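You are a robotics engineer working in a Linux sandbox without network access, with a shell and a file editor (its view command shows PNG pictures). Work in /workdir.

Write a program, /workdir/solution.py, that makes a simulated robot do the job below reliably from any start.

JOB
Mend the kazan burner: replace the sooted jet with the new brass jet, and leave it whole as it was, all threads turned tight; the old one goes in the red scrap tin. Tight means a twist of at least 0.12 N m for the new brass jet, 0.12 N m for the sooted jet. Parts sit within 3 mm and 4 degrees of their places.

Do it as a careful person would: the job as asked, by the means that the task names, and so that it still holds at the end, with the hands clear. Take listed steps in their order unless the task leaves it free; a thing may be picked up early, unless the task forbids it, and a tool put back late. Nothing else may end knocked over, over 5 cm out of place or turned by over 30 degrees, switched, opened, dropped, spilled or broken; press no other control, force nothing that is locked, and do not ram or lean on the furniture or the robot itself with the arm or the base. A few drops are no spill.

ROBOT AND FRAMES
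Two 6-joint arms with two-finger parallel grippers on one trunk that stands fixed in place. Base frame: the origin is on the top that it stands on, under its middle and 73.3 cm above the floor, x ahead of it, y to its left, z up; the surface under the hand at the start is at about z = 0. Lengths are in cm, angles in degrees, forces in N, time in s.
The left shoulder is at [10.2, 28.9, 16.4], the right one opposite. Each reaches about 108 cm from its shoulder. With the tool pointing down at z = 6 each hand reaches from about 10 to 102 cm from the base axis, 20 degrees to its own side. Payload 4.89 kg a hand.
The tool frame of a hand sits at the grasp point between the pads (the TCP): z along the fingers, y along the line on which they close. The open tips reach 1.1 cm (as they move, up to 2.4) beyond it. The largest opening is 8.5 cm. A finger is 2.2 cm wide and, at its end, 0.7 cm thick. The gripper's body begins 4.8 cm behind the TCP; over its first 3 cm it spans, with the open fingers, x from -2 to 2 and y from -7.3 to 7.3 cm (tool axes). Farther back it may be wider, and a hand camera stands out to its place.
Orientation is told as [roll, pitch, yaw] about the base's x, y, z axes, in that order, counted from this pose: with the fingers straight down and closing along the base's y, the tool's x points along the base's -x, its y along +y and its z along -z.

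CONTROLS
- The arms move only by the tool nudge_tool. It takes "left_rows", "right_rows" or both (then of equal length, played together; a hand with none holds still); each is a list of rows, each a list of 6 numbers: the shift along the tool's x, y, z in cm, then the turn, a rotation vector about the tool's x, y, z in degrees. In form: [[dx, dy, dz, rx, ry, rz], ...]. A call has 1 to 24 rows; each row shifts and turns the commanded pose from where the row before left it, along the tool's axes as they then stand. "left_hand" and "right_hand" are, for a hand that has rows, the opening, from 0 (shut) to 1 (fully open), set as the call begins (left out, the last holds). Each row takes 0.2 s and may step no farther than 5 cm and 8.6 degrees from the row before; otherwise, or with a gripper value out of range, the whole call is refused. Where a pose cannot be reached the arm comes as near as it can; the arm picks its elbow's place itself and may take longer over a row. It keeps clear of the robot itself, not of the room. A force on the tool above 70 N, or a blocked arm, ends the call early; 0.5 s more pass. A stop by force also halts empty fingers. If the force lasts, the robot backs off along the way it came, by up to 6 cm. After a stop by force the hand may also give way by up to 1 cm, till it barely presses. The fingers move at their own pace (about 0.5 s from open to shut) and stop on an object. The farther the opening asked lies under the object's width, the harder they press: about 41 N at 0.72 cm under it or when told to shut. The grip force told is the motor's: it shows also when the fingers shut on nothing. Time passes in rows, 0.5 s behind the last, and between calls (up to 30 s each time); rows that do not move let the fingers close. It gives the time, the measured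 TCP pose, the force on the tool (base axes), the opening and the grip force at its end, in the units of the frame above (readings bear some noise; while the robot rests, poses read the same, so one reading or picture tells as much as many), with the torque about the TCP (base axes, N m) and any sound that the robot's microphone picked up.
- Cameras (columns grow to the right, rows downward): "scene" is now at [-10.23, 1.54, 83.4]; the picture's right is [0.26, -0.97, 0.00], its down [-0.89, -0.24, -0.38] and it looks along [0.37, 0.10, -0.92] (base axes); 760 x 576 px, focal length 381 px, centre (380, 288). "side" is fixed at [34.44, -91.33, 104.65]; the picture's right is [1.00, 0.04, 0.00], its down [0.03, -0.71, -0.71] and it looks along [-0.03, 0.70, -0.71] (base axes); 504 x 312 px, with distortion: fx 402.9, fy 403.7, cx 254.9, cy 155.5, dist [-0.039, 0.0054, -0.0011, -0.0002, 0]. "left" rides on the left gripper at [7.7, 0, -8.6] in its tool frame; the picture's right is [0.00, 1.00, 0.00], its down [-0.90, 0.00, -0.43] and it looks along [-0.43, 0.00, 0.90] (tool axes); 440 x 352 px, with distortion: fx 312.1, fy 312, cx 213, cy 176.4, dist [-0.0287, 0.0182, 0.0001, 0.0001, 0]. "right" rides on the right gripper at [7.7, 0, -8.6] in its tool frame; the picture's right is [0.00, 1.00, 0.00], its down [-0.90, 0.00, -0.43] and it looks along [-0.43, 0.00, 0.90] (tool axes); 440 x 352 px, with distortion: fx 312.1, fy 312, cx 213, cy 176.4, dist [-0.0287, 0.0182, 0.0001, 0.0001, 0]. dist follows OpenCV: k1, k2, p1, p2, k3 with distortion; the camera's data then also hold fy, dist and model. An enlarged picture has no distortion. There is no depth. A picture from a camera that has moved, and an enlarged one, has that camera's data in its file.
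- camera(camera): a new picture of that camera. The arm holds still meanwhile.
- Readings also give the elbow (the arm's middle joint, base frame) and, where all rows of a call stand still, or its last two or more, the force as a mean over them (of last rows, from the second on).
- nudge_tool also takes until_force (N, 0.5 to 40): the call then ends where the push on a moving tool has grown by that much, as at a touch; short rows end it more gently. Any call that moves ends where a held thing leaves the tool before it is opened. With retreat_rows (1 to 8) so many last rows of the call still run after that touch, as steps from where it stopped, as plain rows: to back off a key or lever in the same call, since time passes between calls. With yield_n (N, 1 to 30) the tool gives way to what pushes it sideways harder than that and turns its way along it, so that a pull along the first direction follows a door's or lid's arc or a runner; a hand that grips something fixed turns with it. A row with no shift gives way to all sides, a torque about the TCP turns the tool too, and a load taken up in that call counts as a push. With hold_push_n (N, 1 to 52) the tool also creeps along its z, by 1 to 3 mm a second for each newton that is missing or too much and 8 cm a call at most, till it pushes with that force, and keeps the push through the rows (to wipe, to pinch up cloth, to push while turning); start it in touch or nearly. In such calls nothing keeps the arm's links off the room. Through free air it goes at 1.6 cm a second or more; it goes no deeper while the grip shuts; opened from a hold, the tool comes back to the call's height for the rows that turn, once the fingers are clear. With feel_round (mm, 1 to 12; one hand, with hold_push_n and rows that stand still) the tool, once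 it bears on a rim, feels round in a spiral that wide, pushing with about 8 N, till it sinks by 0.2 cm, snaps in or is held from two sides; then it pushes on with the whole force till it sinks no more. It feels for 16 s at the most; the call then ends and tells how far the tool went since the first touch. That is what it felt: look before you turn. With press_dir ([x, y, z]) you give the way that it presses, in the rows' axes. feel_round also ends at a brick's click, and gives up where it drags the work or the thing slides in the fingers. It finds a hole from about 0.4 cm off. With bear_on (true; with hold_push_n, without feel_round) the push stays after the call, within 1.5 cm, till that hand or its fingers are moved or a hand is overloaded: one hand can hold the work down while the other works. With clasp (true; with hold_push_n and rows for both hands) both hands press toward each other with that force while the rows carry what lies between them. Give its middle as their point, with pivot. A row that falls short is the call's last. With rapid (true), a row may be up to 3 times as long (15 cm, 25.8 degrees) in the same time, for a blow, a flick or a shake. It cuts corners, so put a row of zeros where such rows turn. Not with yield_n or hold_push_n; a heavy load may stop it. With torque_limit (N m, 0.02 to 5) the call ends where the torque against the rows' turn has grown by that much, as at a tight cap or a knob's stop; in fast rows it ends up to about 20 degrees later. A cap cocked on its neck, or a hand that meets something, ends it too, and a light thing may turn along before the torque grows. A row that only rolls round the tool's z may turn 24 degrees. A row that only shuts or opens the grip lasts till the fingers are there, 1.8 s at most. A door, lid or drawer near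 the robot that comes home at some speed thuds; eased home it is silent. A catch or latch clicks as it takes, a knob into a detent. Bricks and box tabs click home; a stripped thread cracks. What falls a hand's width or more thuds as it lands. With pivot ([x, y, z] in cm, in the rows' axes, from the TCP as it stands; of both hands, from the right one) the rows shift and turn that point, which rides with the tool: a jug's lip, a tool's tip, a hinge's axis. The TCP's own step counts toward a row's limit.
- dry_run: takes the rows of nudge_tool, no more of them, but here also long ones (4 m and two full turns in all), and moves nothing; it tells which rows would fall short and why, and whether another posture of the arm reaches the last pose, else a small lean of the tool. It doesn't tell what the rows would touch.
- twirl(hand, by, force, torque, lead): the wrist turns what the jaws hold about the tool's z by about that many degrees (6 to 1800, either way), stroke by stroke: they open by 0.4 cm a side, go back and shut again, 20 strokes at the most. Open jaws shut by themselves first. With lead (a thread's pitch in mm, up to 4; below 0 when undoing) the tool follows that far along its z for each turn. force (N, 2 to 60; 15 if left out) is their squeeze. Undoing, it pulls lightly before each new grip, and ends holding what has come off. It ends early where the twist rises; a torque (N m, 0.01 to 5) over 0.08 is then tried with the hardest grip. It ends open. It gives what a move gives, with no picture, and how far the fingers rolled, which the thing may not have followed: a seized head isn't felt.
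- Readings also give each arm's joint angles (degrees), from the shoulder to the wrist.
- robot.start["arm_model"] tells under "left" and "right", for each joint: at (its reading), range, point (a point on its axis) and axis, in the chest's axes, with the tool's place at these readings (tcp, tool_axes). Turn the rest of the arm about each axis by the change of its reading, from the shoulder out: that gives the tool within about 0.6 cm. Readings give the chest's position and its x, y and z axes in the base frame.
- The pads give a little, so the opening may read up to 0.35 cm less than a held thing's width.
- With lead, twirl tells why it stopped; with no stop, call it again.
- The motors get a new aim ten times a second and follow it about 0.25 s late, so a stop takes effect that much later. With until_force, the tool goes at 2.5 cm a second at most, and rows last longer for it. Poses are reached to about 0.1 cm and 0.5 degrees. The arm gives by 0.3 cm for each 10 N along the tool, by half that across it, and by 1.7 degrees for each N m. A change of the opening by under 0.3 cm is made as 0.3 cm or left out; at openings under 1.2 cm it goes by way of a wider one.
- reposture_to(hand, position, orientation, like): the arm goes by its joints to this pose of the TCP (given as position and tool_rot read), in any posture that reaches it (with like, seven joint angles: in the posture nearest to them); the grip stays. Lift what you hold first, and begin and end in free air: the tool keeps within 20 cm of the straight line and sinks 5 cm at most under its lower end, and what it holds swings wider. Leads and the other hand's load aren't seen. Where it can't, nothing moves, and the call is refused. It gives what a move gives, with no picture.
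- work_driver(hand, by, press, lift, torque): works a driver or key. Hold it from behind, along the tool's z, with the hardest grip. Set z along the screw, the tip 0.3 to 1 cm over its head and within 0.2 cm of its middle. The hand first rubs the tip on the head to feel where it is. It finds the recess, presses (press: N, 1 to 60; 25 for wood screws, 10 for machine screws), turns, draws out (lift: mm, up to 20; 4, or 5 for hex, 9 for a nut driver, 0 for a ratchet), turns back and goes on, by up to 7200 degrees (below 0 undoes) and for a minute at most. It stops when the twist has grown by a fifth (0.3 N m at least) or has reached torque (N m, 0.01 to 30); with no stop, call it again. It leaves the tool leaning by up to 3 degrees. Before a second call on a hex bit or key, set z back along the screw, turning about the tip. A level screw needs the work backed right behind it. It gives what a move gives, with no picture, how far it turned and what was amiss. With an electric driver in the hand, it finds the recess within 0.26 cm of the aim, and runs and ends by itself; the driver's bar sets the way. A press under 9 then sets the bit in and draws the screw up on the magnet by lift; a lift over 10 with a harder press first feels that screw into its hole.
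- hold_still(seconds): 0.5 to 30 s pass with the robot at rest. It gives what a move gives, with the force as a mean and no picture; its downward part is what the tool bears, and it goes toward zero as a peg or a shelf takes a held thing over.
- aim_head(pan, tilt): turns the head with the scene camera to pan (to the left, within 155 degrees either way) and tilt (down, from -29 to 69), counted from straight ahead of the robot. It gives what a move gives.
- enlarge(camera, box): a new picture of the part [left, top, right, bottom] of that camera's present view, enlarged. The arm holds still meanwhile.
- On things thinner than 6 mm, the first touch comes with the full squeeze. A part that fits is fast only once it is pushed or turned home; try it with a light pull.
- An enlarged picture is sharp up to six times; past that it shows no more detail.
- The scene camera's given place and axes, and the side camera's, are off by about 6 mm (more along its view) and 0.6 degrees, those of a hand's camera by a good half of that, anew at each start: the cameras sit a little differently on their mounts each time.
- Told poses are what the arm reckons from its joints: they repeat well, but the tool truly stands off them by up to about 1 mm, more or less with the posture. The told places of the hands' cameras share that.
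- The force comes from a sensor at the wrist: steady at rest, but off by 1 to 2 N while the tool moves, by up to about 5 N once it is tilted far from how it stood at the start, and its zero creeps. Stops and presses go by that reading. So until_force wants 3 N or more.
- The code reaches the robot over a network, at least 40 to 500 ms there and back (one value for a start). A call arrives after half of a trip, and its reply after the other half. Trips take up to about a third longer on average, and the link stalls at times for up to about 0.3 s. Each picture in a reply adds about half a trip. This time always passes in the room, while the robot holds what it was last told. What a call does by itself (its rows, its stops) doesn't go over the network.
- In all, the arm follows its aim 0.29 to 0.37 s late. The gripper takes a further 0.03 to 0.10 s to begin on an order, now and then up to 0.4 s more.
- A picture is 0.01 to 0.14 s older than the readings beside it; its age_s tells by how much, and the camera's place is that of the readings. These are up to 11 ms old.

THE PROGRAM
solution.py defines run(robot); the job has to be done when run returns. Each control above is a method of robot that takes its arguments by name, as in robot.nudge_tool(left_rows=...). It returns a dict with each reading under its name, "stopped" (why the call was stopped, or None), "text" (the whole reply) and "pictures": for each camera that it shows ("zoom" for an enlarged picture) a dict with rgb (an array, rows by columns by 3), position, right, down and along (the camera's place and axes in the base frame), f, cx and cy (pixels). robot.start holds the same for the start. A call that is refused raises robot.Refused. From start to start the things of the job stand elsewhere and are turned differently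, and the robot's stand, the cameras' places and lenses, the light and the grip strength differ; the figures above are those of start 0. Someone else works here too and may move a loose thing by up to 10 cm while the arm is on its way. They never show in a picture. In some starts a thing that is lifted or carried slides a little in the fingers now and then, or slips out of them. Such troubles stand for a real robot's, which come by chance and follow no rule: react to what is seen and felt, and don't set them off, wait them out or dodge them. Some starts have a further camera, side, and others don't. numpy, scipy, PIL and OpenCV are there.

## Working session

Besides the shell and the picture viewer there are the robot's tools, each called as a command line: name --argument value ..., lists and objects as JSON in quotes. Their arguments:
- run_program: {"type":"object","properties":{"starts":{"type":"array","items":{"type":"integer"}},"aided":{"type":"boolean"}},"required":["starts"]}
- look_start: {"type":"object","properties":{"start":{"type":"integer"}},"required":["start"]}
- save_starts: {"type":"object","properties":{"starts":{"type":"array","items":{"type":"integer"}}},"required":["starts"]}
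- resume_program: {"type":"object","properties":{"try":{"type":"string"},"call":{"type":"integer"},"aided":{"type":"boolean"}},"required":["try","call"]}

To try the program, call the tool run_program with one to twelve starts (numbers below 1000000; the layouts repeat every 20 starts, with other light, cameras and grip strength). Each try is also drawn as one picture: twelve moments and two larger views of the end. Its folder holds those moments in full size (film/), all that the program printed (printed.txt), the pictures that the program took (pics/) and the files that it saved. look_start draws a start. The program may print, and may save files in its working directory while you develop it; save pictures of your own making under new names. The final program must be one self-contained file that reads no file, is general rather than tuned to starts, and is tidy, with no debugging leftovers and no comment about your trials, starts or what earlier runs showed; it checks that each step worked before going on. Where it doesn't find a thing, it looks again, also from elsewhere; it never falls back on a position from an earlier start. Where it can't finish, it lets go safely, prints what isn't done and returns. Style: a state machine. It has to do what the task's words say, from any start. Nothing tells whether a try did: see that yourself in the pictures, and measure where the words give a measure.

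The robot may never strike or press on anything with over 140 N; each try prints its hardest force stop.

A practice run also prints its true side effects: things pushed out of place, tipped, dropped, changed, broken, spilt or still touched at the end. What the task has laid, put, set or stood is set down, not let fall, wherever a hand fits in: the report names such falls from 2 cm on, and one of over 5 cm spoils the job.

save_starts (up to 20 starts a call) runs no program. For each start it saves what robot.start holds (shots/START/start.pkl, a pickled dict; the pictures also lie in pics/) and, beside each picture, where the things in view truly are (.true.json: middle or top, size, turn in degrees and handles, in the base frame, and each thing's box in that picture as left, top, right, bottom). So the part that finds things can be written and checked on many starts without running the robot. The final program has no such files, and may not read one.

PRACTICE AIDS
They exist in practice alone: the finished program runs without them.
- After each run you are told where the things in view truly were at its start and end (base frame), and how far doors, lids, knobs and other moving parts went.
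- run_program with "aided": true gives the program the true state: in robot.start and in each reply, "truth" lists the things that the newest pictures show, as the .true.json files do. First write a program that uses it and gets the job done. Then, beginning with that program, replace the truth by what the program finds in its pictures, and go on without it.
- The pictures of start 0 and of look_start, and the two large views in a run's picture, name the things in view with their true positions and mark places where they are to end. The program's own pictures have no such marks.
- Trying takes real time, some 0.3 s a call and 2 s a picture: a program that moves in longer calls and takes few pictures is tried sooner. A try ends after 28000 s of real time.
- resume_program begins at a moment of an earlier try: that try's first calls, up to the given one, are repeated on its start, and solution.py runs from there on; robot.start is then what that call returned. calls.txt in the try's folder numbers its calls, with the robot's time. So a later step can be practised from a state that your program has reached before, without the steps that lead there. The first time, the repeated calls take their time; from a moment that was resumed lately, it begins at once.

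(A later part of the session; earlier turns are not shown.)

```bash
cd /workdir && cat src/s1_geom.py src/s2_models.py
```

```text
"""Mends the kazan burner: strips it, swaps the sooted jet for the brass one and builds it up again.

The left arm does the work and its hand camera does the looking. Every thing is found by fitting
its model to pictures, before it is taken and again after it is put down, and the next step is
always chosen from what was last seen. Lengths are in cm, angles in degrees, forces in N.
"""
import functools
import itertools
from collections import Counter, namedtuple

import cv2
import numpy as np
from scipy import ndimage
from scipy.spatial.transform import Rotation

# ------------------------------------------------------------------------------------ geometry

X, Y, Z = np.eye(3)
DOWN = np.diag([-1.0, 1.0, -1.0])


def length(v):
    return np.linalg.norm(v, axis=-1)


def unit(v):
    return v / np.maximum(length(v), 1e-9)[..., None]


def turn(vector):
    """Rotation matrix of a rotation vector in degrees."""
    return Rotation.from_rotvec(vector, degrees=True).as_matrix()


def turn_vector(matrix):
    return Rotation.from_matrix(matrix).as_rotvec(degrees=True)


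def lean_vector(axis):
    """The least rotation that takes the upward direction to this axis."""
    side = np.cross(Z, axis)
    angle = np.degrees(np.arctan2(length(side), axis[2]))
    return angle * (unit(side) if length(side) > 1e-6 else Y)


def bearing(v):
    return np.degrees(np.arctan2(v[1], v[0]))


def heading(angle):
    return np.array([np.cos(np.radians(angle)), np.sin(np.radians(angle)), 0.0])


def wrapped(angle, period=360.0):
    return (angle + period / 2) % period - period / 2


def step_up(value, edge, softness):
    """A soft step from 0 to 1 at the edge."""
    return 0.5 + 0.5 * np.tanh((value - edge) / softness)


def cheapest(options):
    """Options that begin with their cost, by rising cost and without those that cannot be had."""
    return sorted((option for option in options if np.isfinite(option[0])), key=lambda option: option[0])


class Pose:
    def __init__(self, p=(0, 0, 0), R=np.eye(3)):
        self.p, self.R = np.array(p, float), np.array(R, float)

    def __matmul__(self, other):
        return Pose(self.world(other.p), self.R @ other.R)

    def __add__(self, shift):
        return Pose(self.p + shift, self.R)

    def inverse(self):
        return Pose(-self.p @ self.R, self.R.T)

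    def world(self, points):
        return points @ self.R.T + self.p

    def local(self, points):
        return (points - self.p) @ self.R

    def turned(self, vector, about):
        return Pose(about + turn(vector) @ (self.p - about), turn(vector) @ self.R)

    @property
    def axis(self):
        return self.R[:, 2]

    @property
    def tilt(self):
        return np.degrees(np.arccos(np.clip(self.R[2, 2], -1, 1)))

    @property
    def yaw(self):
        return bearing((turn(-lean_vector(self.axis)) @ self.R)[:, 0])


def along(start, end, spacing):
    """Evenly spread points between two points, the ends left out."""
    count = max(1, int(np.ceil(length(end - start) / spacing)))
    return start + np.outer((np.arange(count) + 0.5) / count, end - start)


def lattice(low, high, step):
    return np.moveaxis(np.mgrid[tuple(slice(a, b, float(step)) for a, b in zip(low, high))], 0, -1)


def box(r0, r1, z0, z1):
    return [(r0, z0), (r1, z0), (r1, z1), (r0, z1)]


class Outline:
    """A counter-clockwise polygon in (r, z), with its signed distance kept as a raster."""
    STEP, MARGIN = 0.05, 3.0

    def __init__(self, corners):
        self.corners = np.array(corners, float)
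        self.sides = list(zip(self.corners, np.roll(self.corners, -1, 0)))
        self.normals = np.array([unit(np.array([b[1] - a[1], a[0] - b[0]])) for a, b in self.sides])
        self.low = self.corners.min(0) - self.MARGIN
        columns, rows = ((self.corners.max(0) + self.MARGIN - self.low) / self.STEP).astype(int)
        inside = np.zeros((rows, columns), np.uint8)
        cv2.fillPoly(inside, [np.int32((self.corners - self.low) / self.STEP * 16)], 1, shift=4)
        to_in, to_out = (cv2.distanceTransform(m, cv2.DIST_L2, 5) for m in (1 - inside, inside))
        self.raster = (to_in - to_out + inside) * self.STEP

    def distance(self, r, z):
        u, v = (r - self.low[0]) / self.STEP, (z - self.low[1]) / self.STEP
        i, j = np.clip(u, 0, self.raster.shape[1] - 1), np.clip(v, 0, self.raster.shape[0] - 1)
        near = self.raster[(j + 0.5).astype(int), (i + 0.5).astype(int)]
        return near + np.hypot(u - i, v - j) * self.STEP

    def rim(self, spacing):
        return np.vstack([self.corners] + [along(a, b, spacing) for a, b in self.sides])


class Turned:
    """An outline swept round the z axis. Corners at r = -1 close it across the axis."""
    FACETS = 48

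    def __init__(self, corners, spacing=0.5):
        self.outline, self.spacing = Outline(corners), spacing

    def distance(self, p):
        return self.outline.distance(np.hypot(p[..., 0], p[..., 1]), p[..., 2])

    def skin(self):
        return np.array([r * heading(a) + z * Z for r, z in self.outline.rim(self.spacing) if r > 0
                         for a in np.linspace(0, 360, int(6.3 * r / self.spacing) + 2)[1:]])

    def edges(self):
        """Rows of point, tangent, the normals of the two faces that meet there, and sharpness."""
        outline, half = self.outline, 180 / self.FACETS
        for angle in np.arange(self.FACETS) * 2 * half:
            def spun(v, offset=0.0):
                return v[0] * heading(angle + offset) + v[1] * Z
            for k, (a, b) in enumerate(outline.sides):
                before, normal = outline.normals[k - 1], outline.normals[k]
                if a[0] > 0:
                    yield (spun(a), heading(angle + 90), spun(before), spun(normal),
                           before @ normal < 0.8)
                if normal[0] > 0.3:
                    for point in along(a, b, 0.25):
                        yield spun(point), unit(spun(b - a)), spun(normal, -half), spun(normal, half), False


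class Slabs:
    """An outline given a thickness, standing upright at each of some bearings."""

    def __init__(self, corners, thickness, bearings=(0,), spacing=0.5):
        self.outline, self.half, self.spacing = Outline(corners), thickness / 2, spacing
        self.frames = [turn(angle * Z) for angle in bearings]

    def distance(self, p):
        nearest = np.inf
        for frame in self.frames:
            q = p @ frame
            a, b = self.outline.distance(q[..., 0], q[..., 2]), np.abs(q[..., 1]) - self.half
            nearest = np.minimum(nearest, np.where((a > 0) & (b > 0), np.hypot(a, b), np.maximum(a, b)))
        return nearest

    def skin(self):
        low, high = self.outline.corners.min(0), self.outline.corners.max(0)
        face = np.mgrid[low[0]:high[0]:self.spacing, low[1]:high[1]:self.spacing].reshape(2, -1).T
        face = face[self.outline.distance(*face.T) < -self.spacing / 3]
        across = np.linspace(-self.half, self.half, int(2 * self.half / self.spacing) + 2)
        points = [(r, y, z) for r, z in self.outline.rim(self.spacing) for y in across]
        points += [(r, y, z) for r, z in face for y in (-self.half, self.half)]
        return np.vstack([np.array(points) @ frame.T for frame in self.frames])

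    def edges(self):
        for frame in self.frames:
            plane, across = frame[:, [0, 2]], frame[:, 1]
            normals = self.outline.normals @ plane.T
            for k, (a, b) in enumerate(np.array(self.outline.sides) @ plane.T):
                for face, point in itertools.product((across, -across), along(a, b, 0.6)):
                    yield point + self.half * face, unit(b - a), face, normals[k], True
                for point in along(a - self.half * across, a + self.half * across, 0.6):
                    yield point, across, normals[k - 1], normals[k], True


class Shape:
    """A solid made of pieces: its distance field, points on its skin, and its edges."""

    def __init__(self, *pieces):
        self.pieces = pieces
        skins = [piece.skin() for piece in pieces]
        self.skin = np.vstack(skins)
        self.grain = np.repeat([piece.spacing for piece in pieces], [len(s) for s in skins])
        self.middle = (self.skin.min(0) + self.skin.max(0)) / 2 * Z
        self.radius = length(self.skin - self.middle).max()

    def distance(self, p):
        return np.min([piece.distance(p) for piece in self.pieces], axis=0)

    def edges(self):
        rows = [row for piece in self.pieces for row in piece.edges()]
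        return [np.array(column) for column in zip(*rows)]

    def core(self):
        """Points spread through the inside."""
        points = np.random.default_rng(0).uniform(self.skin.min(0), self.skin.max(0), (6000, 3))
        return points[self.distance(points) < -0.12][:120]


class Body(namedtuple('Body', 'shape pose colour', defaults=[None])):
    """A shape at a pose."""

    @property
    def middle(self):
        return self.pose.world(self.shape.middle)

    @property
    def skin(self):
        return self.pose.world(self.shape.skin)

    def distance(self, points):
        """Exact near the body, and a lower bound far from it."""
        distance = length(points - self.middle) - self.shape.radius
        near = distance < 4
        if near.any():
            distance[near] = self.shape.distance(self.pose.local(points[near]))
        return distance


def nearest(bodies, points):
    """Distance of each point from the nearest of the bodies."""
    return np.min([np.full(points.shape[:-1], np.inf)] + [b.distance(points) for b in bodies], axis=0)


# -------------------------------------------------------------------------------------- models

def tip_reach(opening):
    """How far the fingertips stand beyond the TCP."""
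    return np.interp(opening, [0, 1.3, 3.5, 4.5, 6, 8.5], [2.42, 2.45, 2.31, 2.19, 1.9, 1.09])


@functools.lru_cache(maxsize=None)
def hand_shape(opening):
    """The gripper with its camera and the wrist behind it, in the tool frame."""
    y, tip, both = opening / 2, tip_reach(opening), (90, 270)
    knee = -6.2 - 0.3 * opening
    finger = [(y, tip - 4.2), (y + 1.35, tip - 4.2), (y + 1.35, tip - 0.7), (y + 0.7, tip - 0.55),
              (y + 0.7, tip), (y, tip)]
    links = [(0.5, -9), (6.4, knee - 0.9), (6.9, knee + 0.6), (y + 3, tip - 4.4), (y + 1.3, tip - 4.1),
             (y, tip - 4.1), (0.5, -4.8)]
    return Shape(Slabs(finger, 2.2, both, 0.45), Slabs(links, 3.8, both, 0.9),
                 Slabs(box(0, 4.2, -10, -4.8), 4.0, both, 1.6),
                 Slabs([(3, -12.8), (8.6, -11.4), (9.9, -9.9), (8.3, -8.1), (6.5, -9)], 2.8, spacing=1.0),
                 Slabs(box(-5.3, -3, -12.3, -8.1), 3.6, spacing=1.2),
                 Turned([(-1, -30), (4.6, -30), (4.6, -17), (3.9, -16), (3.9, -9.8), (-1, -9.8)], 2.5))


class Grip(namedtuple('Grip', 'tool opening width lean cost')):
    """The tool's pose in a thing's frame, the opening to come with and the width to end at."""

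    @property
    def upright(self):
        """Whether the hand stays clear of the table when it stands the thing upright on it."""
        return self.lean < 50


def grips(radius, height, depth, width, slack, leans=(0,), pitch=15, roll=0, cost=0):
    """Grips that close along a radius, or rolled from there, at a point which the fingertips pass by the depth."""
    found = []
    for angle, lean, flip in itertools.product(range(0, 360, pitch), leans, (0, 180)):
        axes = turn((angle - 90) * Z) @ turn(lean * Y) @ DOWN @ turn((flip + roll) * Z)
        point = radius * heading(angle) + height * Z + (depth - tip_reach(width)) * axes[:, 2]
        if radius or angle < 180 or lean % 180:
            found.append(Grip(Pose(point, axes), round(width + slack, 1), width, abs(lean), cost))
    return found


class Model:
    """What is known of a kind of thing. Its frame is at the middle of its foot, z along its axis.

    seat is the height of its foot on the burner. rests are the tilts at which it lies on a table, and
    halfway is the tilt at which it is laid down when it cannot be set upright in one go. symmetry is
    the turn about its axis that leaves it as it was (0 for any), and a reversible thing is the same
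    either way up. play is how far a fitted pose may be from a pose of rest and still be taken for it,
    and sure is the share of its contour that must be found in the pictures.
    """

    def __init__(self, name, shape, colour, seat=None, holds=(), rests=(0, 180), halfway=None, symmetry=0,
                 reversible=False, play=0.26, sure=0.45):
        self.name, self.shape, self.colour, self.seat, self.grips = name, shape, colour, seat, holds
        self.rests, self.halfway, self.symmetry, self.reversible = rests, halfway, symmetry, reversible
        self.play, self.sure = play, sure

    def resting(self, place, axes):
        """The pose with these axes that lies on the table with its middle over the place."""
        middle = axes @ self.shape.middle
        return Pose((place[0] - middle[0], place[1] - middle[1], -(self.shape.skin @ axes[2]).min()), axes)

    def likest(self, pose, other):
        """Of the poses that look the same as this one, the one turned most like the other."""
        spins = [pose @ Pose(R=turn(angle * Z)) for angle in range(0, 360, self.symmetry or 1)]
        return max(spins, key=lambda spun: np.trace(spun.R.T @ other.R))

    def overturned(self, pose):
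        across = unit(np.cross(pose.axis, Z)) if 20 < pose.tilt < 160 else pose.R[:, 0]
        return pose.turned(180 * across, pose.world(self.shape.middle))


BASE = {
    'green': Shape(Slabs(box(-8.3, 8.3, 0, 0.6), 16.6, spacing=0.8)),
    'dark': Shape(Slabs([(7.75, 0.6), (9.85, 0.6), (9.85, 13.1), (9.65, 13.1), (9.2, 11.8), (7.75, 11.8)], 0.8,
                        (45, 135, 225, 315))),
    'grey': Shape(Turned([(-1, 0.6), (3.3, 0.6), (3.3, 1.3), (3, 1.5), (3, 3), (1.85, 3), (1.85, 4.3), (1.55, 4.6),
                          (0.4, 4.6), (0.4, 5.5), (-1, 5.5)]),
                  Slabs(box(3, 9.6, 1, 2.6), 1.6)),
    'brass': Shape(Slabs(box(9.6, 11.2, 0.7, 2.9), 2.2))}
PIPE_NUT = np.array([10.3, 0, 2.4])

RING = Model(
    'support ring',
    Shape(Turned(box(7.97, 9.17, 0, 1)),
          Slabs([(7.97, 1), (9.05, 1), (9.05, 3.4), (3.6, 2.3), (3.6, 1.9)], 0.5, (0, 90, 180, 270))),
    'dark', 11.8, grips(6.35, 2.1, 1.25, 5.45, 1.4, (0, -15, 15), 90), symmetry=90)
CAP = Model(
    'flame cap',
    Shape(Turned([(1.8, 0.7), (3.5, 0.7), (3.5, 0), (3.9, 0), (4.2, 0.3), (4.2, 0.7), (5.3, 0.7), (5.3, 0.95),
                  (3.5, 1.22), (1.8, 1.3)])),
    'dark', 11.1, grips(3.37, 0.8, 0.62, 3.88, 1.2))
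FLAME_RING = Model(
    'flame ring',
    Shape(Turned([(4.3, 0), (4.87, 0), (5, 0.15), (5, 1.65), (4.87, 1.8), (4.3, 1.8)])),
    'brass', 10.0, grips(4.58, 1.5, 0.52, 0.84, 1.5), rests=(0, 90), reversible=True)
HEAD = Model(
    'burner head',
    Shape(Turned([(1.97, 0), (2.7, 0), (2.7, 6.2), (5.4, 6.2), (5.58, 6.6), (5.54, 7.8), (5.25, 7.8), (5.1, 7),
                  (1.97, 7)])),
    'grey', 3.0,
    grips(3.58, 7, 1.7, 3.88, 1.4) + grips(0, 2.2, 1.3, 5.4, 1.8, (115, 125, 140, 180)),
    rests=(0, 65.5, 180), halfway=65.5)
JET = Shape(Turned([(0.5, 0), (1.19, 0), (1.19, 1.85), (0.7, 2.1), (0.4, 3), (0.12, 3), (0.12, 2.5),
                    (-1, 2.5), (-1, 1.2), (0.5, 1.2)], 0.3))
JET_GRIPS = (grips(0, 1.1, 0.7, 2.35, 1.4) + grips(0, 1.2, 0.3, 2.35, 1.6, (45,))
             + grips(0, 1.0, 0.75, 2.35, 1.6, (90,)) + grips(0, 1.0, 0.55, 2.35, 1.6, (70, 110))
             + grips(0, 1.5, 0.55, 2.95, 1.2, (90,), roll=90, cost=7))
NEW_JET = Model('new brass jet', JET, 'brass', 4.6, JET_GRIPS, rests=(0, 90), halfway=90, play=0.33)
OLD_JET = Model('sooted jet', JET, 'grey', 4.6, JET_GRIPS, rests=(0, 90), halfway=90, play=0.33)
TIN = Model(
    'scrap tin',
    Shape(Slabs(box(5.15, 5.42, 0.5, 2.5), 7.6, (0, 180)), Slabs(box(4.15, 4.42, 0.5, 2.5), 9.6, (90, 270)),
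          Slabs(box(-5, 5, 0, 0.4), 8)),
    'red', rests=(0,), symmetry=180, play=1.0, sure=0.33)
TIN_FLOOR = 0.4
STACK = [HEAD, FLAME_RING, CAP, RING]
```

```bash
cd /workdir && cat src/s3_vision.py
```

```text
# -------------------------------------------------------------------------------------- vision

def log_colour(rgb):
    """Redness, blueness and brightness, in which light and colour cast only add a constant."""
    r, g, b = cv2.split(np.log(cv2.GaussianBlur(np.float32(rgb), (0, 0), 1.1) + 6))
    return np.dstack([r - g, b - g, (r + g + b) / 3])


def commonest_colour(colours, start=None):
    """The peak of the colours' spread, or the peak nearest to a given colour."""
    colours = colours[::3, ::3].reshape(-1, 3)
    if start is None:
        counts, red, blue = np.histogram2d(*colours[:, :2].T, 60, [(-0.6, 0.6)] * 2)
        i, j = np.unravel_index(ndimage.gaussian_filter(counts, 1).argmax(), counts.shape)
        start = np.array([red[i], blue[j], 0])
    near = length(colours[:, :2] - start[:2]) < 0.05
    return np.median(colours[near], 0) if near.mean() > 0.08 else start


def camera_pose(picture):
    axes = np.column_stack([picture[key] for key in ('right', 'down', 'along')])
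    return Pose(picture['position'], Rotation.from_matrix(axes).as_matrix())


class Eye:
    """What is learnt about the hand camera: the error of its mount, the shift between what it sees
    and what the fingers feel, and the table's colour."""
    DOUBT = np.array([0.4] * 3 + [np.radians(0.4)] * 3)

    def __init__(self):
        self.error, self.shift, self.table = np.zeros(6), np.zeros(3), None

    def corrected(self, told):
        return told @ Pose(self.error[:3], turn(np.degrees(self.error[3:]))) + self.shift


class View:
    """An undistorted picture, with the camera's place and the hand that may be in it."""
    FAR = 1000.0

    def __init__(self, picture, eye, hand):
        self.told, self.eye, self.hand = camera_pose(picture), eye, hand
        self.focus, self.centre = picture['f'], np.array([picture['cx'], picture['cy']])
        self.size = np.array(picture['rgb'].shape[1::-1])
        self.tone = cv2.GaussianBlur(np.sqrt(np.float32(picture['rgb']) + 4), (0, 0), 1.0)
        colours = log_colour(picture['rgb'])
        table = commonest_colour(colours, eye.table)
        if eye.table is None:
            eye.table = table
        red, blue, light = cv2.split(np.float32(colours - table))
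        plain = np.maximum(step_up(-red, 0.06, 0.02), step_up(blue, 0.13, 0.03)) * step_up(-red, -0.2, 0.05)
        green = step_up(-red - blue / 2, 0.24, 0.05)
        self.share = {
            'table': step_up(-np.hypot(red / 0.06, blue / 0.13), -1, 0.25) * step_up(light, -1.1, 0.2),
            'brass': step_up(-blue, 0.19, 0.05) * step_up(-red, -0.35, 0.05),
            'red': step_up(red + blue, 0.3, 0.08),
            'grey': plain * (1 - green) * step_up(light - blue, -1.3, 0.25),
            'dark': np.maximum(plain * step_up(blue - light, 0.5, 0.2), step_up(-light, 1.2, 0.15)) * (1 - green)}

    @property
    def camera(self):
        return self.eye.corrected(self.told)

    def project(self, points):
        """Pixels of points, and the pixels that a centimetre spans at each."""
        local = self.camera.local(points)
        scale = self.focus / np.maximum(local[..., 2], 1)
        return local[..., :2] * scale[..., None] + self.centre, scale

    def rays(self, pixels):
        flat = (pixels - self.centre) / self.focus
        return np.column_stack([flat, np.ones(len(flat))]) @ self.camera.R.T

    def holds(self, pixels, margin=0):
        return ((pixels >= margin) & (pixels <= self.size - 1 - margin)).all(-1)

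    def read(self, image, points):
        """The image's values where the points show, and 0 for points outside the picture."""
        pixels = self.project(points)[0]
        u, v = np.moveaxis(np.clip(pixels + 0.5, 0, self.size - 1).astype(int), -1, 0)
        return image[v, u] * self.holds(pixels)

    def depths(self, bodies, margin):
        """At each pixel, how far off the hand or the nearest of the bodies is, or FAR where none shows."""
        points, grain = (np.concatenate(column) for column in
                         zip(*((body.skin, body.shape.grain) for body in [self.hand, *bodies])))
        depth, (pixels, scale) = self.camera.local(points)[:, 2], self.project(points)
        image = np.full(self.size[::-1], self.FAR, np.float32)
        for k in np.argsort(-depth)[:(depth > 7).sum()]:
            size = int(scale[k] * (0.5 * grain[k] + margin) + 1)
            cv2.circle(image, (int(pixels[k, 0]), int(pixels[k, 1])), size, float(depth[k]), -1)
        return image

    def uncovered(self, bodies, margin):
        """Which pixels show neither these bodies nor the hand."""
        return self.depths(bodies, margin) == self.FAR

    def visible_edges(self, body, others):
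        """The body's edges in sight: points, tangents, outward directions, and which are its contour."""
        points, tangents, first, second, sharp = body.shape.edges
        sight = unit(body.pose.local(self.camera.p) - points)
        a, b = (first * sight).sum(1) > 0, (second * sight).sum(1) > 0
        keep = np.flatnonzero((a != b) | (a & sharp))
        keep = keep[self.holds(self.project(body.pose.world(points[keep]))[0], 6)]
        outward = unit(first[keep] + second[keep])
        lines = (points[keep] + 0.08 * outward)[:, None] + sight[keep, None] * np.linspace(-10.65, 10.65, 72)[:, None]
        behind, before = (half.min(1) > 0 for half in np.split(body.shape.distance(lines), 2, axis=1))
        keep, outward, contour = keep[before], outward[before], (behind & (a != b)[keep])[before]
        start, way = body.pose.world(points[keep, None]), sight[keep, None] @ body.pose.R.T
        clear = nearest(others, start + way * np.arange(0.4, 14, 0.4)[:, None]).min(1) > 0.02
        last = np.minimum(np.arange(4, 15, 0.5), length(start - self.camera.p))[..., None]
        clear &= self.hand.distance(self.camera.p - way * last).min(1) > 0.15
        return points[keep][clear], tangents[keep][clear], outward[clear], contour[clear]

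    def match(self, edges, pose, colour, reach):
        """Seeks each edge across itself. Gives the points, the planes they were seen in, and how clearly."""
        points, tangents, outward, contour = edges
        points = pose.world(points)
        pixels, scale = self.project(points)
        run = unit(self.project(points + 0.01 * tangents @ pose.R.T)[0] - pixels)
        across = run[:, ::-1] * [1, -1]
        across *= np.where(((self.project(points + 0.01 * outward @ pose.R.T)[0] - pixels) * across).sum(1) < 0,
                           -1, 1)[:, None]
        spread, side = max(reach * scale.mean(), 1.2), int(np.clip(0.14 * scale.mean(), 2, 5))
        taps = np.arange(-int(2.5 * spread) - side - 1, int(2.5 * spread) + side + 2)
        lines = np.float32(pixels[:, None] + taps[:, None] * across[:, None])
        tone, share = (cv2.remap(image, lines, None, cv2.INTER_LINEAR, borderMode=cv2.BORDER_REPLICATE)
                       for image in (self.tone, self.share[colour]))
        contrast = length(np.gradient(tone, axis=1))[:, side:-side]
        inside, outside, taps = share[:, :-2 * side], share[:, 2 * side:], taps[side:-side]
        fitting = inside * np.where(contour[:, None], 1 - 0.6 * outside, 0.4 * outside)
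        peak = (contrast >= np.roll(contrast, 1, 1)) & (contrast >= np.roll(contrast, -1, 1))
        clarity = peak * fitting * np.tanh(contrast / 0.3)
        best = (clarity * np.sqrt(contrast) * np.exp(-0.5 * (taps / spread) ** 2))[:, 1:-1].argmax(1) + 1
        rows = np.arange(len(best))
        before, top, after = (contrast[rows, best + k] for k in (-1, 0, 1))
        offset = taps[best] + np.clip(0.5 * (after - before) / np.maximum(2 * top - before - after, 1e-6), -1, 1)
        seen = pixels + offset[:, None] * across
        return points, unit(np.cross(self.rays(seen), self.rays(seen + run))), clarity[rows, best], scale


class Sighting(namedtuple('Sighting', 'pose agreement support')):
    """A fitted pose. agreement is the share of its contour that was found; support counts its inner edges too."""

    @property
    def merit(self):
        return self.agreement + self.support


def fit(model, pose, views, others, reach=0.6, level=False, calibrate=False):
    """Draws a model's edges onto those in the pictures.

    With level, its height and tilt stay as they are. With calibrate, the camera's mount is solved too.
    """
    eye, edges = views[0].eye, None
    agreement = support = 0.0
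    for count, scope in enumerate(np.geomspace(reach, 0.06, 9)):
        body = Body(model.shape, pose)
        if count in (0, 3, 6):
            edges = [view.visible_edges(body, others) for view in views]
        rows, misses, weights, found, contour = [], [], [], [], []
        for view, visible in zip(views, edges):
            if len(visible[0]) < 8:
                continue
            points, planes, clarity, scale = view.match(visible, pose, model.colour, scope)
            camera = view.camera
            miss = (planes * (points - camera.p)).sum(1)
            rows.append(np.hstack([planes, np.cross(points - body.middle, planes), -planes @ camera.R,
                                   -np.cross(points - camera.p, planes) @ camera.R]))
            misses.append(miss)
            blur = 0.04 + 0.5 / scale
            weights.append(clarity / (1 + (miss / np.maximum(scope, blur)) ** 2) / blur ** 2)
            found.append(np.minimum(1, 3 * clarity) * np.exp(-0.5 * (miss / (1.5 * blur)) ** 2))
            contour.append(visible[3])
        if not rows:
            return Sighting(pose, 0.0, 0.0)
        rows, misses, weights, found, contour = map(np.concatenate, (rows, misses, weights, found, contour))
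        agreement, support = found[contour].sum() / max(contour.sum(), 20), found.mean()
        stiffness = np.diag([1.0] * 3 + [30.0] * 3 + list(30 / eye.DOUBT ** 2 if calibrate else [1e12] * 6))
        if level:
            stiffness[[2, 3, 4], [2, 3, 4]] = 1e12
        if not model.symmetry:
            stiffness[3:6, 3:6] += 1e9 * np.outer(pose.axis, pose.axis)
        pull = np.concatenate([np.zeros(6), eye.error * calibrate])
        change = -np.linalg.solve(rows.T @ (rows * weights[:, None]) + stiffness,
                                  rows.T @ (weights * misses) + stiffness @ pull)
        pose = pose.turned(np.degrees(change[3:6]), body.middle) + change[:3]
        if calibrate:
            eye.error = eye.error + change[6:]
    return Sighting(pose, agreement, support)


class FreeSpace:
    """The space over the table that was seen to hold nothing but the known things, in cubes of 1 cm."""
    LOW, HIGH = np.array([-10, -70, 0]), np.array([100, 100, 29])

    def __init__(self, views, bodies):
        cubes = lattice(self.LOW, self.HIGH, 1)
        clear = np.any([view.read(view.share['table'] * view.uncovered([], 0.1), cubes) > 0.5 for view in views], 0)
        floor = ndimage.binary_opening(clear[:, :, 0], np.ones((3, 3))) | (nearest(bodies, cubes[:, :, 0]) < 2)
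        patches = ndimage.label(floor)[0]
        floor = patches == np.bincount(patches[floor]).argmax()
        holes = ndimage.label(~floor)[0]
        floor |= np.bincount(holes.ravel())[holes] < 50
        self.floor = ndimage.distance_transform_edt(floor) - ndimage.distance_transform_edt(~floor)
        self.space = ndimage.distance_transform_edt(clear | floor[:, :, None]) - 0.5
        self.walls = cubes[floor, 0].max(0)[:2]

    def index(self, points):
        return tuple(np.moveaxis(np.clip(points - self.LOW + 0.5, 0, self.HIGH - self.LOW - 1).astype(int), -1, 0))

    def bare(self, points):
        """How far places lie within the bare table, below 0 outside it."""
        return self.floor[self.index(points)[:2]]

    def room(self, points):
        """Distance from what else stands on the table, and from the walls that may rise behind it."""
        clutter = np.maximum(self.space[self.index(points)], points[..., 2] - self.HIGH[2])
        return np.minimum(clutter, (self.walls - points[..., :2]).min(-1))


class Cloud:
    """How strongly the pictures say that a colour fills each small cube of a box of space."""

    def __init__(self, colour, views, bodies, free, low, high):
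        self.low, self.step = np.array(low, float), min(0.5, (high[0] - low[0]) / 40)
        cubes = lattice(low, high, self.step)
        alike = [body for body in bodies if body.colour == colour or {body.colour, colour} == {'dark', 'grey'}]
        total, count = 0.0, 0.0
        for view in views:
            usable = view.uncovered(alike, 0.15)
            if free is not None:
                rays = view.rays(np.mgrid[:view.size[1], :view.size[0]][::-1].reshape(2, -1).T)
                ground = view.camera.p - rays * (view.camera.p[2] / np.minimum(rays[:, 2:], -0.01))
                usable = usable * (free.bare(ground).reshape(usable.shape) > 0)
            vote = np.where(usable, 2 * view.share[colour] - 1, -view.share['table'])
            shown = view.read(view.depths(bodies, 0), cubes) > view.camera.local(cubes)[..., 2] - 0.5
            total, count = total + view.read(vote, cubes) * shown, count + view.read(usable, cubes) * shown
        self.value = total / np.maximum(count, np.clip(0.6 * len(views), 1.5, 2.5))
        likely = self.value > 0
        self.value[likely] -= 2 * (nearest(bodies, cubes[likely]) < -0.1)
        self.value[cubes[..., 2] < 0] = -1
        self.seeds = cubes[self.value > max(0.2, 0.6 * self.value.max())]

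    def score(self, shape, places, axes):
        points = places[:, None] + np.einsum('nij,kj->nki', axes, shape.core)
        cubes = np.clip((points - self.low) / self.step + 0.5, 0, np.array(self.value.shape) - 1).astype(int)
        return self.value[cubes[..., 0], cubes[..., 1], cubes[..., 2]].mean(1)

    def poses(self, model, attitudes=None, height=None, wanted=3):
        """The best few poses of a model: in any attitude, or in given ones at a given foot height."""
        if not len(self.seeds):
            return []
        shape, random, count = model.shape, np.random.default_rng(1), 15000
        if attitudes is None:
            axes = turn(random.normal(0, 50, (count, 3)) * [1, 1, 3])
            freedom = np.ones(3), np.ones(3)
        else:
            axes = turn(random.uniform(0, 360, (count, 1)) * Z) @ turn(attitudes * Y)
            freedom = X + Y, Z
        inner = np.einsum('nij,nj->ni', axes, shape.core[random.integers(len(shape.core), size=count)])
        places = self.seeds[random.integers(len(self.seeds), size=count)] - inner
        if attitudes is not None:
            places[:, 2] = height
        best = np.argsort(-self.score(shape, places, axes))[:60]
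        places, axes = places[best], axes[best]
        for size in np.geomspace(2.4, 0.3, 10) * self.step:
            jitter = random.normal(0, size, (len(best), 30, 2, 3)) * freedom
            jitter[:, 0] = 0
            new_axes = turn(jitter[:, :, 1].reshape(-1, 3) * 45 / shape.radius) @ np.repeat(axes, 30, 0)
            new_places = ((places + axes @ shape.middle)[:, None] + jitter[:, :, 0]).reshape(-1, 3)
            new_places -= new_axes @ shape.middle
            scores = self.score(shape, new_places, new_axes).reshape(-1, 30)
            best = scores.argmax(1) + 30 * np.arange(len(scores))
            places, axes, scores = new_places[best], new_axes[best], scores.max(1)
        chosen = []
        for k in np.argsort(-scores):
            pose = Pose(places[k], axes[k])
            if scores[k] > 0.15 and all(length(pose.p - c.p) > 3 * self.step or pose.axis @ c.axis < 0.93 for c in chosen):
                chosen.append(pose)
        return chosen[:wanted]
```

```bash
cd /workdir && cat src/s4_arm.py src/s5_plan.py
```

```text
# ----------------------------------------------------------------------------------------- arm

TOUCHED, TWISTED, SANK, LOST, BLOCKED, SHORT = 'touched', 'twisted', 'sank', 'lost', 'blocked', 'short'
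Posture = namedtuple('Posture', 'pan twist links')


class Arm:
    """One arm: its readings, its reach, and its motions through absolute poses."""
    UPPER_ARM, FOREARM, WRIST, HAND = 42.5, 39.2, 10.0, 24.2
    LINK_RADIUS, NEAREST, TWIST_LIMIT = 5.5, 27.0, 168.0
    ROWS, ROW_TURN = 24, 8.0

    def __init__(self, robot, side):
        self.robot, self.side, self.reading = robot, side, robot.start
        model = robot.start['arm_model'][side]
        chest = Pose(robot.start['chest position'], np.array(robot.start['chest axes']).T)
        joints = chest.world(np.array(model['point']))
        self.root = joints[0]
        self.offset = (joints[6] - joints[0]) @ chest.R @ model['axis'][1]

    def read(self, name):
        return np.array(self.reading[f'{self.side}_{name}'], float)

    @property
    def tool(self):
        return Pose(self.read('position'),
                    Rotation.from_euler('xyz', self.read('tool_rot'), degrees=True).as_matrix() @ DOWN)

    @property
    def opening(self):
        return float(self.read('grip_width'))

    def posture(self, tool):
        """Shoulder pan, wrist twist and points along the outer links, or None out of reach."""
        wrist = tool.p - self.HAND * tool.axis
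        away = length((wrist - self.root)[:2])
        pan = bearing(wrist - self.root) - np.degrees(np.arcsin(np.clip(self.offset / away, -1, 1)))
        ahead, aside = heading(pan), heading(pan + 90)
        link = unit(np.cross(tool.axis, aside))
        knuckle = wrist - self.WRIST * link
        forward, upward = (knuckle - self.root) @ ahead, (knuckle - self.root) @ Z
        span = np.hypot(forward, upward)
        if (min(away, length((tool.p - self.root)[:2])) < self.NEAREST - 8 * (tool.p[2] > 25)
                or abs(tool.axis @ aside) > 0.95 or not 16 < span < self.UPPER_ARM + self.FOREARM - 1):
            return None
        rise = np.arctan2(upward, forward) + np.arccos(
            (self.UPPER_ARM ** 2 + span ** 2 - self.FOREARM ** 2) / (2 * self.UPPER_ARM * span))
        elbow = self.root + self.UPPER_ARM * (np.cos(rise) * ahead + np.sin(rise) * Z)
        twist = np.degrees(np.arctan2(np.cross(link, tool.R[:, 0]) @ tool.axis, -link @ tool.R[:, 0]))
        joint = knuckle - self.offset * aside
        return Posture(pan, twist, np.vstack([wrist, knuckle, (knuckle + joint) / 2, joint, along(joint, elbow, 8)]))

    def attitude(self, tool):
        """The tool's lean and its spin, counted so that the wrist never winds past its stop."""
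        lean = lean_vector(-tool.axis)
        spin = bearing((turn(-lean) @ tool.R @ DOWN)[:, 0])
        posture = self.posture(tool)
        middle = posture.pan + posture.twist if posture else bearing(tool.p - self.root)
        return np.append(lean[:2], middle + wrapped(spin - middle))

    def blend(self, start, end, step, swing):
        """Poses on an arc round the shoulder from start to end, about a step and a swing apart at most."""
        first, last = (np.array([bearing(pose.p - self.root), length((pose.p - self.root)[:2]), pose.p[2],
                                 *self.attitude(pose)]) for pose in (start, end))
        change = last - first
        way = length(change[:3] * [np.radians(max(first[1], last[1])), 1, 1])
        count = max(1, int(np.ceil(max(way / step, length(change[3:]) / swing))))
        return [Pose(self.root * [1, 1, 0] + away * heading(angle) + height * Z,
                     turn([x, y, 0]) @ turn(spin * Z) @ DOWN)
                for angle, away, height, x, y, spin in np.linspace(first, last, count + 1)]

    def rows(self, poses, step, swing):
        """Rows from the present pose through the poses. None among them is a pause."""
        rows, here = [], self.tool
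        for pose in poses:
            if pose is None:
                rows.append([0.0] * 6)
                continue
            shift, vector = pose.p - here.p, turn_vector(here.R.T @ pose.R)
            count = max(1, int(np.ceil(max(length(shift) / step, length(vector) / swing) - 1e-6)))
            for k in range(count):
                axes = here.R @ turn(vector * k / count)
                rows.append([*map(float, shift @ axes / count), *map(float, vector / count)])
            here = pose
        return rows

    def play(self, rows, opening=None, **options):
        """Plays rows and tells why they stopped, or None."""
        if opening is not None:
            options[f'{self.side}_hand'] = min(1.0, opening / 8.5)
        for first in range(0, len(rows), self.ROWS):
            self.reading = self.robot.nudge_tool(**{f'{self.side}_rows': rows[first:first + self.ROWS]}, **options)
            reason = self.reading['stopped']
            if reason:
                kinds = (('left the tool', LOST), ('torque', TWISTED), ('it sank', SANK),
                         ('as much as was asked', TOUCHED))
                return next((kind for words, kind in kinds if words in reason), BLOCKED)
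        return None

    def follow(self, poses, step, opening=None, **options):
        """Moves through the poses and tells why it did not get to the last, or None."""
        stop = self.play(self.rows(poses, step, self.ROW_TURN), opening, **options)
        end = [pose for pose in poses if pose is not None][-1]
        missed = length(self.tool.p - end.p) > 1.0 or length(turn_vector(self.tool.R.T @ end.R)) > 4
        return stop or (SHORT if missed else None)

    def settle(self, pose):
        """Takes out what is left of the error after a longer move."""
        return self.follow([pose, None], 1.0)

    def rise(self, by, to=0, opening=None):
        """Goes straight up by a distance, and to a height at least."""
        self.follow([self.tool + max(by, to - self.tool.p[2]) * Z], 2.0, opening)

    def set_fingers(self, opening):
        self.play([[0.0] * 6] * 2, opening)
        return self.opening

    def feel_round(self):
        """Feels for the place where the held thing sinks in, and tells whether it found one."""
        return self.play([[0.0] * 6] * 2, hold_push_n=6, feel_round=7) == SANK

    def reaches(self, poses):
        """Asks the robot whether it can pass through these poses."""
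        stops = [self.tool, *poses]
        path = [pose for a, b in zip(stops, stops[1:]) for pose in self.blend(a, b, 40, 70)[1:]]
        rows = self.rows(path, 100, 180)[:self.ROWS]
        return 'fall short' not in self.robot.dry_run(**{f'{self.side}_rows': rows})['text']

    def twirl(self, **options):
        self.reading = self.robot.twirl(hand=self.side, **options)
        return self.reading['stopped'] or ''


class HandCamera:
    """The camera on an arm's gripper."""

    def __init__(self, arm):
        picture = arm.robot.start['pictures'][arm.side]
        self.arm, self.eye = arm, Eye()
        self.focus, self.centre = picture['f'], np.array([picture['cx'], picture['cy']])
        self.size = np.array(picture['rgb'].shape[1::-1])
        self.mount = arm.tool.inverse() @ camera_pose(picture)

    def aimed(self, point, distance, yaw, back, aside):
        """The tool pose that looks at a point from above, slanted back and aside by these angles."""
        axes = turn(yaw * Z) @ turn(-back * Y) @ turn(aside * X) @ np.column_stack([Y, X, -Z])
        return Pose(point - distance * axes[:, 2], axes) @ self.mount.inverse()

    def shoot(self, point=None, radius=None):
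        """A view of all that the camera sees, or enlarged round a point."""
        low, high = np.zeros(2), self.size
        if point is not None:
            local = (self.arm.tool @ self.mount).local(point)
            middle = self.centre + self.focus * local[:2] / local[2]
            half = max(self.focus * radius / local[2], 30) * self.size / self.size[1]
            low, high = np.clip(middle - half, 0, self.size - 60), np.clip(middle + half, 60, self.size)
        reply = self.arm.robot.enlarge(camera=self.arm.side, box=[int(v) for v in (*low, *high)])
        hand = Body(hand_shape(round(self.arm.opening, 1)), self.arm.tool)
        return View(reply['pictures']['zoom'], self.eye, hand)


# ------------------------------------------------------------------------------------ planning

TABLE, IN_TIN, SEAT, LOOSEN, TIGHTEN = 'the table', 'the tin', 'its seat', 'loosen', 'tighten'


class World:
    """Where everything was last seen or put."""

    def __init__(self):
        self.base, self.free, self.poses = None, None, {}

    def body(self, model):
        return Body(model.shape, self.poses[model], model.colour)

    def fixtures(self):
        return [Body(shape, self.base, colour) for colour, shape in BASE.items()] if self.base else []

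    def bodies(self, *without):
        return [self.body(model) for model in self.poses if model not in without] + self.fixtures()

    def room(self, points, *without):
        """Distance of each point from the table and from all on it."""
        room = np.minimum(points[..., 2], nearest(self.bodies(*without), points))
        return np.minimum(room, self.free.room(points)) if self.free else room

    def oddness(self, model, pose):
        """How far a pose is from bearing on something without sinking into it."""
        skin = pose.world(model.shape.skin)
        return abs(np.minimum(skin[:, 2], nearest(self.bodies(model), skin)).min())

    def seat(self, model):
        return self.base + model.seat * Z

    def rests(self, model, pose):
        """The poses of rest on the table, in the tin and on the burner that lie very near to a pose."""
        middle, found = pose.world(model.shape.middle), []
        floor = TIN_FLOOR if self.over_tin(model, middle) else 0
        for tilt, height in [*((tilt, floor) for tilt in model.rests), (0, model.seat or 0)]:
            axes = turn(unit(lean_vector(pose.axis)) * (tilt - pose.tilt)) @ pose.R
            rest = model.resting(middle, axes) + height * Z
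            if (abs((middle - rest.world(model.shape.middle))[2]) < model.play
                    and np.radians(abs(tilt - pose.tilt)) * model.shape.radius < model.play):
                found.append(rest)
        return found

    def seated(self, model):
        pose = self.poses[model]
        off = pose.world(model.shape.middle) - self.seat(model).world(model.shape.middle)
        twist = wrapped(pose.yaw - self.base.yaw, model.symmetry) if model.symmetry else 0
        return length(off[:2]) < 0.24 and abs(off[2]) < 0.1 and pose.tilt < 1 and abs(twist) < 2.8

    def on_stud(self, jet):
        if jet not in self.poses or jet.shape is not JET:
            return False
        off = self.body(jet).middle - self.seat(jet).world(jet.shape.middle)
        return length(off[:2]) < 0.4 and abs(off[2]) < 1.0 and self.poses[jet].tilt < 15

    def standing(self, model):
        """Whether it stands upright on the table, out of the burner's way."""
        pose = self.poses[model]
        clear = nearest(self.fixtures(), self.body(model).skin).min() > 1.5
        return pose.tilt < 5 and abs(pose.p[2]) < 0.35 and clear

    def over_tin(self, model, point):
        return model is not TIN and TIN in self.poses and (np.abs(self.poses[TIN].local(point)) < [4.6, 3.6, 2.6]).all()

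    def in_tin(self, model):
        return model in self.poses and self.over_tin(model, self.body(model).middle)

    def lying_on(self, model):
        """The other loose things that are in the way of lifting this one, the highest first."""
        rising = self.body(model).skin[::3, None] + np.arange(0.8, 14, 0.6)[:, None] * Z
        found = [other for other in self.poses if other not in (model, TIN)
                 and (self.body(other).distance(rising) < -0.12).sum() > 5]
        return sorted(found, key=lambda other: -self.body(other).skin[:, 2].max())

    def near(self, place, gap):
        """The loose things that can be seen from above and lie within a gap of a place."""
        return [model for model in self.poses if not (self.lying_on(model) or self.on_stud(model))
                and length((self.body(model).middle - place)[:2]) < gap + model.shape.radius]


Transfer = namedtuple('Transfer', 'cost grip pick place target')


class Planner:
    """Chooses grips, places and routes that keep the hand, the wrist and the load clear."""
    STANDOFF = 3.5
    MOST_TILT = 72

    def __init__(self, arm, world):
        self.arm, self.world = arm, world
        self.failed, self.blocked = Counter(), []

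    def gaps(self, tool, opening, *without):
        """Clearances of the points of hand and wrist at a pose, or None where the arm cannot go."""
        posture = self.arm.posture(tool)
        if posture is None or abs(posture.twist) > self.arm.TWIST_LIMIT:
            return None
        shape = hand_shape(opening)
        return np.concatenate([self.world.room(tool.world(shape.skin), *without) - 0.25 * (shape.grain - 0.45),
                               self.world.room(posture.links, *without) - self.arm.LINK_RADIUS])

    def access(self, model, tool, opening):
        """The cost of coming down to a pose and away again, infinite where something is in the way."""
        back = tool + -self.STANDOFF * tool.axis
        cost = 0.0
        for pose in (tool, tool + -1.5 * tool.axis, back, back + 4 * Z, back + 9 * Z):
            gaps = self.gaps(pose, opening, model)
            if gaps is None or gaps.min() < 0.03:
                return np.inf
            cost += 25 * np.exp(-gaps / 1.2).mean()
        return cost

    def strain(self, tool):
        """The cost of a posture, before looking at what is round it."""
        tilt = 180 - tool.tilt
        posture = self.arm.posture(tool) if tilt < self.MOST_TILT else None
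        if posture is None or abs(posture.twist) > self.arm.TWIST_LIMIT:
            return np.inf
        return 0.04 * tilt + (posture.twist / 110) ** 2

    def picks(self, model, pose, among):
        """Those of the grips that can be taken, as (cost, grip), the best first."""
        found = []
        for grip in among:
            tool = pose @ grip.tool
            cost = grip.cost + self.strain(tool) + 2 * self.failed[grip.tool]
            if np.isfinite(cost):
                access = self.access(model, tool, grip.opening)
                if np.isinf(access):
                    grip = grip._replace(opening=round(grip.width + 0.6, 1))
                    access = self.access(model, tool, grip.opening) + 3
                found.append((cost + access, grip))
        return cheapest(found)

    def transfers(self, model, pose, picks, targets):
        """Ways to take a thing from a pose to a target, the best first. targets(grip) gives (cost, pose)."""
        options = []
        for cost, grip in picks:
            pick = pose @ grip.tool
            start = self.arm.attitude(pick)
            for extra, target in targets(grip):
                place = target @ grip.tool
                extra += self.strain(place)
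                if np.isfinite(extra):
                    extra += 0.02 * length(self.arm.attitude(place) - start)
                    options.append(Transfer(cost + extra, grip, pick, place, target))
        found = []
        for way in cheapest(options)[:400]:
            if len(found) >= 12 and way.cost + 1 > found[0].cost:
                break
            way = way._replace(cost=way.cost + self.access(model, way.place, way.grip.opening))
            found = cheapest(found + [way])
        return found

    def spots(self, model, near, gap=3.0, taken=(), count=14):
        """Free places on the table for a thing, as (cost, place). taken are (place, radius) to keep free."""
        world, radius = self.world, model.shape.radius
        places = lattice((0, -50, 0), (90, 90, 1), 2).reshape(-1, 3)
        room = np.minimum(world.free.bare(places), length(places - world.base.p) - 12)
        discs = [(world.body(m).middle * [1, 1, 0], m.shape.radius) for m in world.poses if m is not model]
        for place, size in [*discs, *taken, *self.blocked]:
            room = np.minimum(room, length(places - place) - size)
        reach = length((places - self.arm.root)[:, :2])
        cost = (0.12 * length((places - near)[:, :2]) + 7 * np.exp((radius + gap - room) / 3.5)
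                + 0.4 * np.maximum(0, np.maximum(36 - reach, reach - 65)) + 0.3 * np.maximum(0, 22 - places[:, 0]))
        cost[(room < radius + gap) | (reach < self.arm.NEAREST + 3)] = np.inf
        found = []
        for value, place in cheapest(zip(cost, places)):
            if len(found) < count and all(length(place - other) > 5 for _, other in found):
                found.append((value, place))
        return found

    def parking(self, model, near):
        """Places for a thing that leave the nearer ones, and the ways there, to the parts still under it."""
        taken, base = [], self.world.base.p
        for part in STACK[:STACK.index(model)] if model in STACK else []:
            if part in self.world.poses and not self.world.standing(part):
                for _, place in self.spots(part, base, taken=taken, count=1):
                    taken += [(point, part.shape.radius) for point in (place, (place + base) / 2)]
        return self.spots(model, near, taken=taken) or self.spots(model, near, gap=1.0)

    @staticmethod
    def spun_for(grip, model, pose):
        """A pose, spun about the thing's axis so that the hand lies square to it, and then the other way up."""
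        across = min(grip.tool.R.T[1::-1], key=lambda side: round(abs(side[2]), 2))
        return [model.resting(pose.world(model.shape.middle), pose.R @ turn((square - bearing(across)) * Z))
                for square in (90, 270)]

    def raisings(self, model, pose, picks, spots):
        """Ways to stand a thing upright at one of the spots, facing any way."""
        targets = [(cost, Pose(place, turn(yaw * Z))) for cost, place in spots
                   for yaw in pose.yaw + np.arange(0, 360, 30)]
        return self.transfers(model, pose, [pick for pick in picks if pick[1].upright][:10], lambda grip: targets)

    def layings(self, model, pose, picks, lays):
        """Ways to lay a thing on its side in one of these poses, given as (cost, pose)."""
        return self.transfers(model, pose, picks[:30], lambda grip: [
            (cost, spun) for cost, laid in lays for spun in self.spun_for(grip, model, laid)])

    def to_table(self, model, pose, picks):
        """Ways to stand a thing upright on the table, or else to lay it where it can be stood up next."""
        ways = self.raisings(model, pose, picks, self.parking(model, pose.p))
        if ways or not model.halfway:
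            return ways
        lays, upright = [], [grip for grip in model.grips if grip.upright]
        for cost, place in self.spots(model, pose.p, 8.0, count=4) or self.spots(model, pose.p, count=4):
            for facing in range(0, 360, 30):
                laid = model.resting(place, turn(facing * Z) @ turn(model.halfway * Y))
                onward = self.raisings(model, laid, self.picks(model, laid, upright)[:2], [(0, place)])
                lays += [(cost + way.cost, laid) for way in onward[:1]]
        return self.layings(model, pose, picks, lays)

    def to_tin(self, model, pose, picks):
        """Ways to put a thing in the middle of the tin, standing or lying."""
        place = self.world.poses[TIN].p * [1, 1, 0]
        lays = [(0, model.resting(place, turn(facing * Z) @ turn(90 * Y))) for facing in range(0, 360, 30)]
        ways = self.raisings(model, pose, picks, [(0, place)]) + self.layings(model, pose, picks, lays)
        return [way._replace(place=way.place + TIN_FLOOR * Z, target=way.target + TIN_FLOOR * Z) for way in cheapest(ways)]

    def to_seat(self, model, pose, picks):
        """Ways to the thing's seat on the burner, preferring the turn that it had there."""
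        seat = self.world.seat(model)
        weight = 0.04 * (model in STACK)
        turns = [wrapped(angle) for angle in range(0, 360, model.symmetry or 5)]
        targets = [(weight * abs(angle), seat.turned(angle * Z, seat.p)) for angle in turns]
        return self.transfers(model, pose, picks[:16], lambda grip: targets)

    def drag(self, model):
        """A pose with the shut fingertips on top of a hemmed-in thing, and a shift toward open space, or None."""
        body = self.world.body(model)
        skin, middle = body.skin, body.middle
        top = skin[np.argmax(skin[:, 2] - 0.3 * length((skin - middle)[:, :2]))]

        def crowding(shift):
            points = np.vstack([skin + part * shift for part in (0.2, 0.5, 1)])
            room = np.minimum(nearest(self.world.bodies(model), points), self.world.free.bare(points))
            return np.exp(-room).mean()

        shift = min((3 * heading(angle) for angle in range(0, 360, 15)), key=crowding)
        leans = [0 * Z] + [25 * heading(angle) for angle in range(0, 360, 45)]
        tools = [Pose(top, turn(lean) @ turn(yaw * Z) @ DOWN) @ Pose(-tip_reach(0) * Z)
                 for lean in leans for yaw in range(0, 360, 30)]
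        costs = [self.strain(tool) + self.access(model, tool, 0) + self.access(model, tool + shift, 0) for tool in tools]
        return next(((tool, shift) for _, tool in cheapest(zip(costs, tools))), None)

    def ways(self, model, goal, grip=None):
        """Ways to take a thing to a goal, with any grip or with the one that holds it."""
        pose = self.arm.tool @ grip.tool.inverse() if grip else self.world.poses[model]
        among = [option for option in model.grips if goal != SEAT or not option.lean]
        picks = [(0, grip)] if grip else self.picks(model, pose, among)
        return {TABLE: self.to_table, IN_TIN: self.to_tin, SEAT: self.to_seat}[goal](model, pose, picks)

    def lowest(self, tool, points, floor, margin, without):
        """The least height, not under the floor, to which the tool can come down with this margin."""
        height = max(floor, 45.0)
        while height > floor:
            pose = tool + (height - tool.p[2]) * Z
            spare = self.world.room(pose.world(points), *without).min() - margin
            if spare < 0.1:
                break
            height = max(floor, height - min(spare, 4.0))
        return height

    def route(self, end, opening, load=None, margin=3.0, step=3.5):
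        """Poses that go over everything to a place above the end; with a load, as low as they safely can.

        load is the thing held and its grip.
        """
        start = self.arm.tool
        poses = self.arm.blend(start, end, step, self.arm.ROW_TURN * 0.95)
        points, without = hand_shape(opening).skin, ()
        floors = np.array([pose.p[2] for pose in poses])
        if load:
            points, without = np.vstack([points, load[1].tool.local(load[0].shape.skin)]), (load[0],)
            floors[1:-1] = floors.min()
        safe = np.array([self.lowest(pose, points, floor, margin, without) for pose, floor in zip(poses, floors)])
        heights = np.minimum(np.maximum.accumulate(safe), np.maximum.accumulate(safe[::-1])[::-1])
        heights = ndimage.maximum_filter1d(heights, 3)
        path = [pose + (height - pose.p[2]) * Z for pose, height in zip(poses, heights)]
        pause = [None] * int(heights[0] > start.p[2] + 0.5)
        return path[:1] + pause + path[1:] + [None, end + (safe[-1] - end.p[2]) * Z]
```

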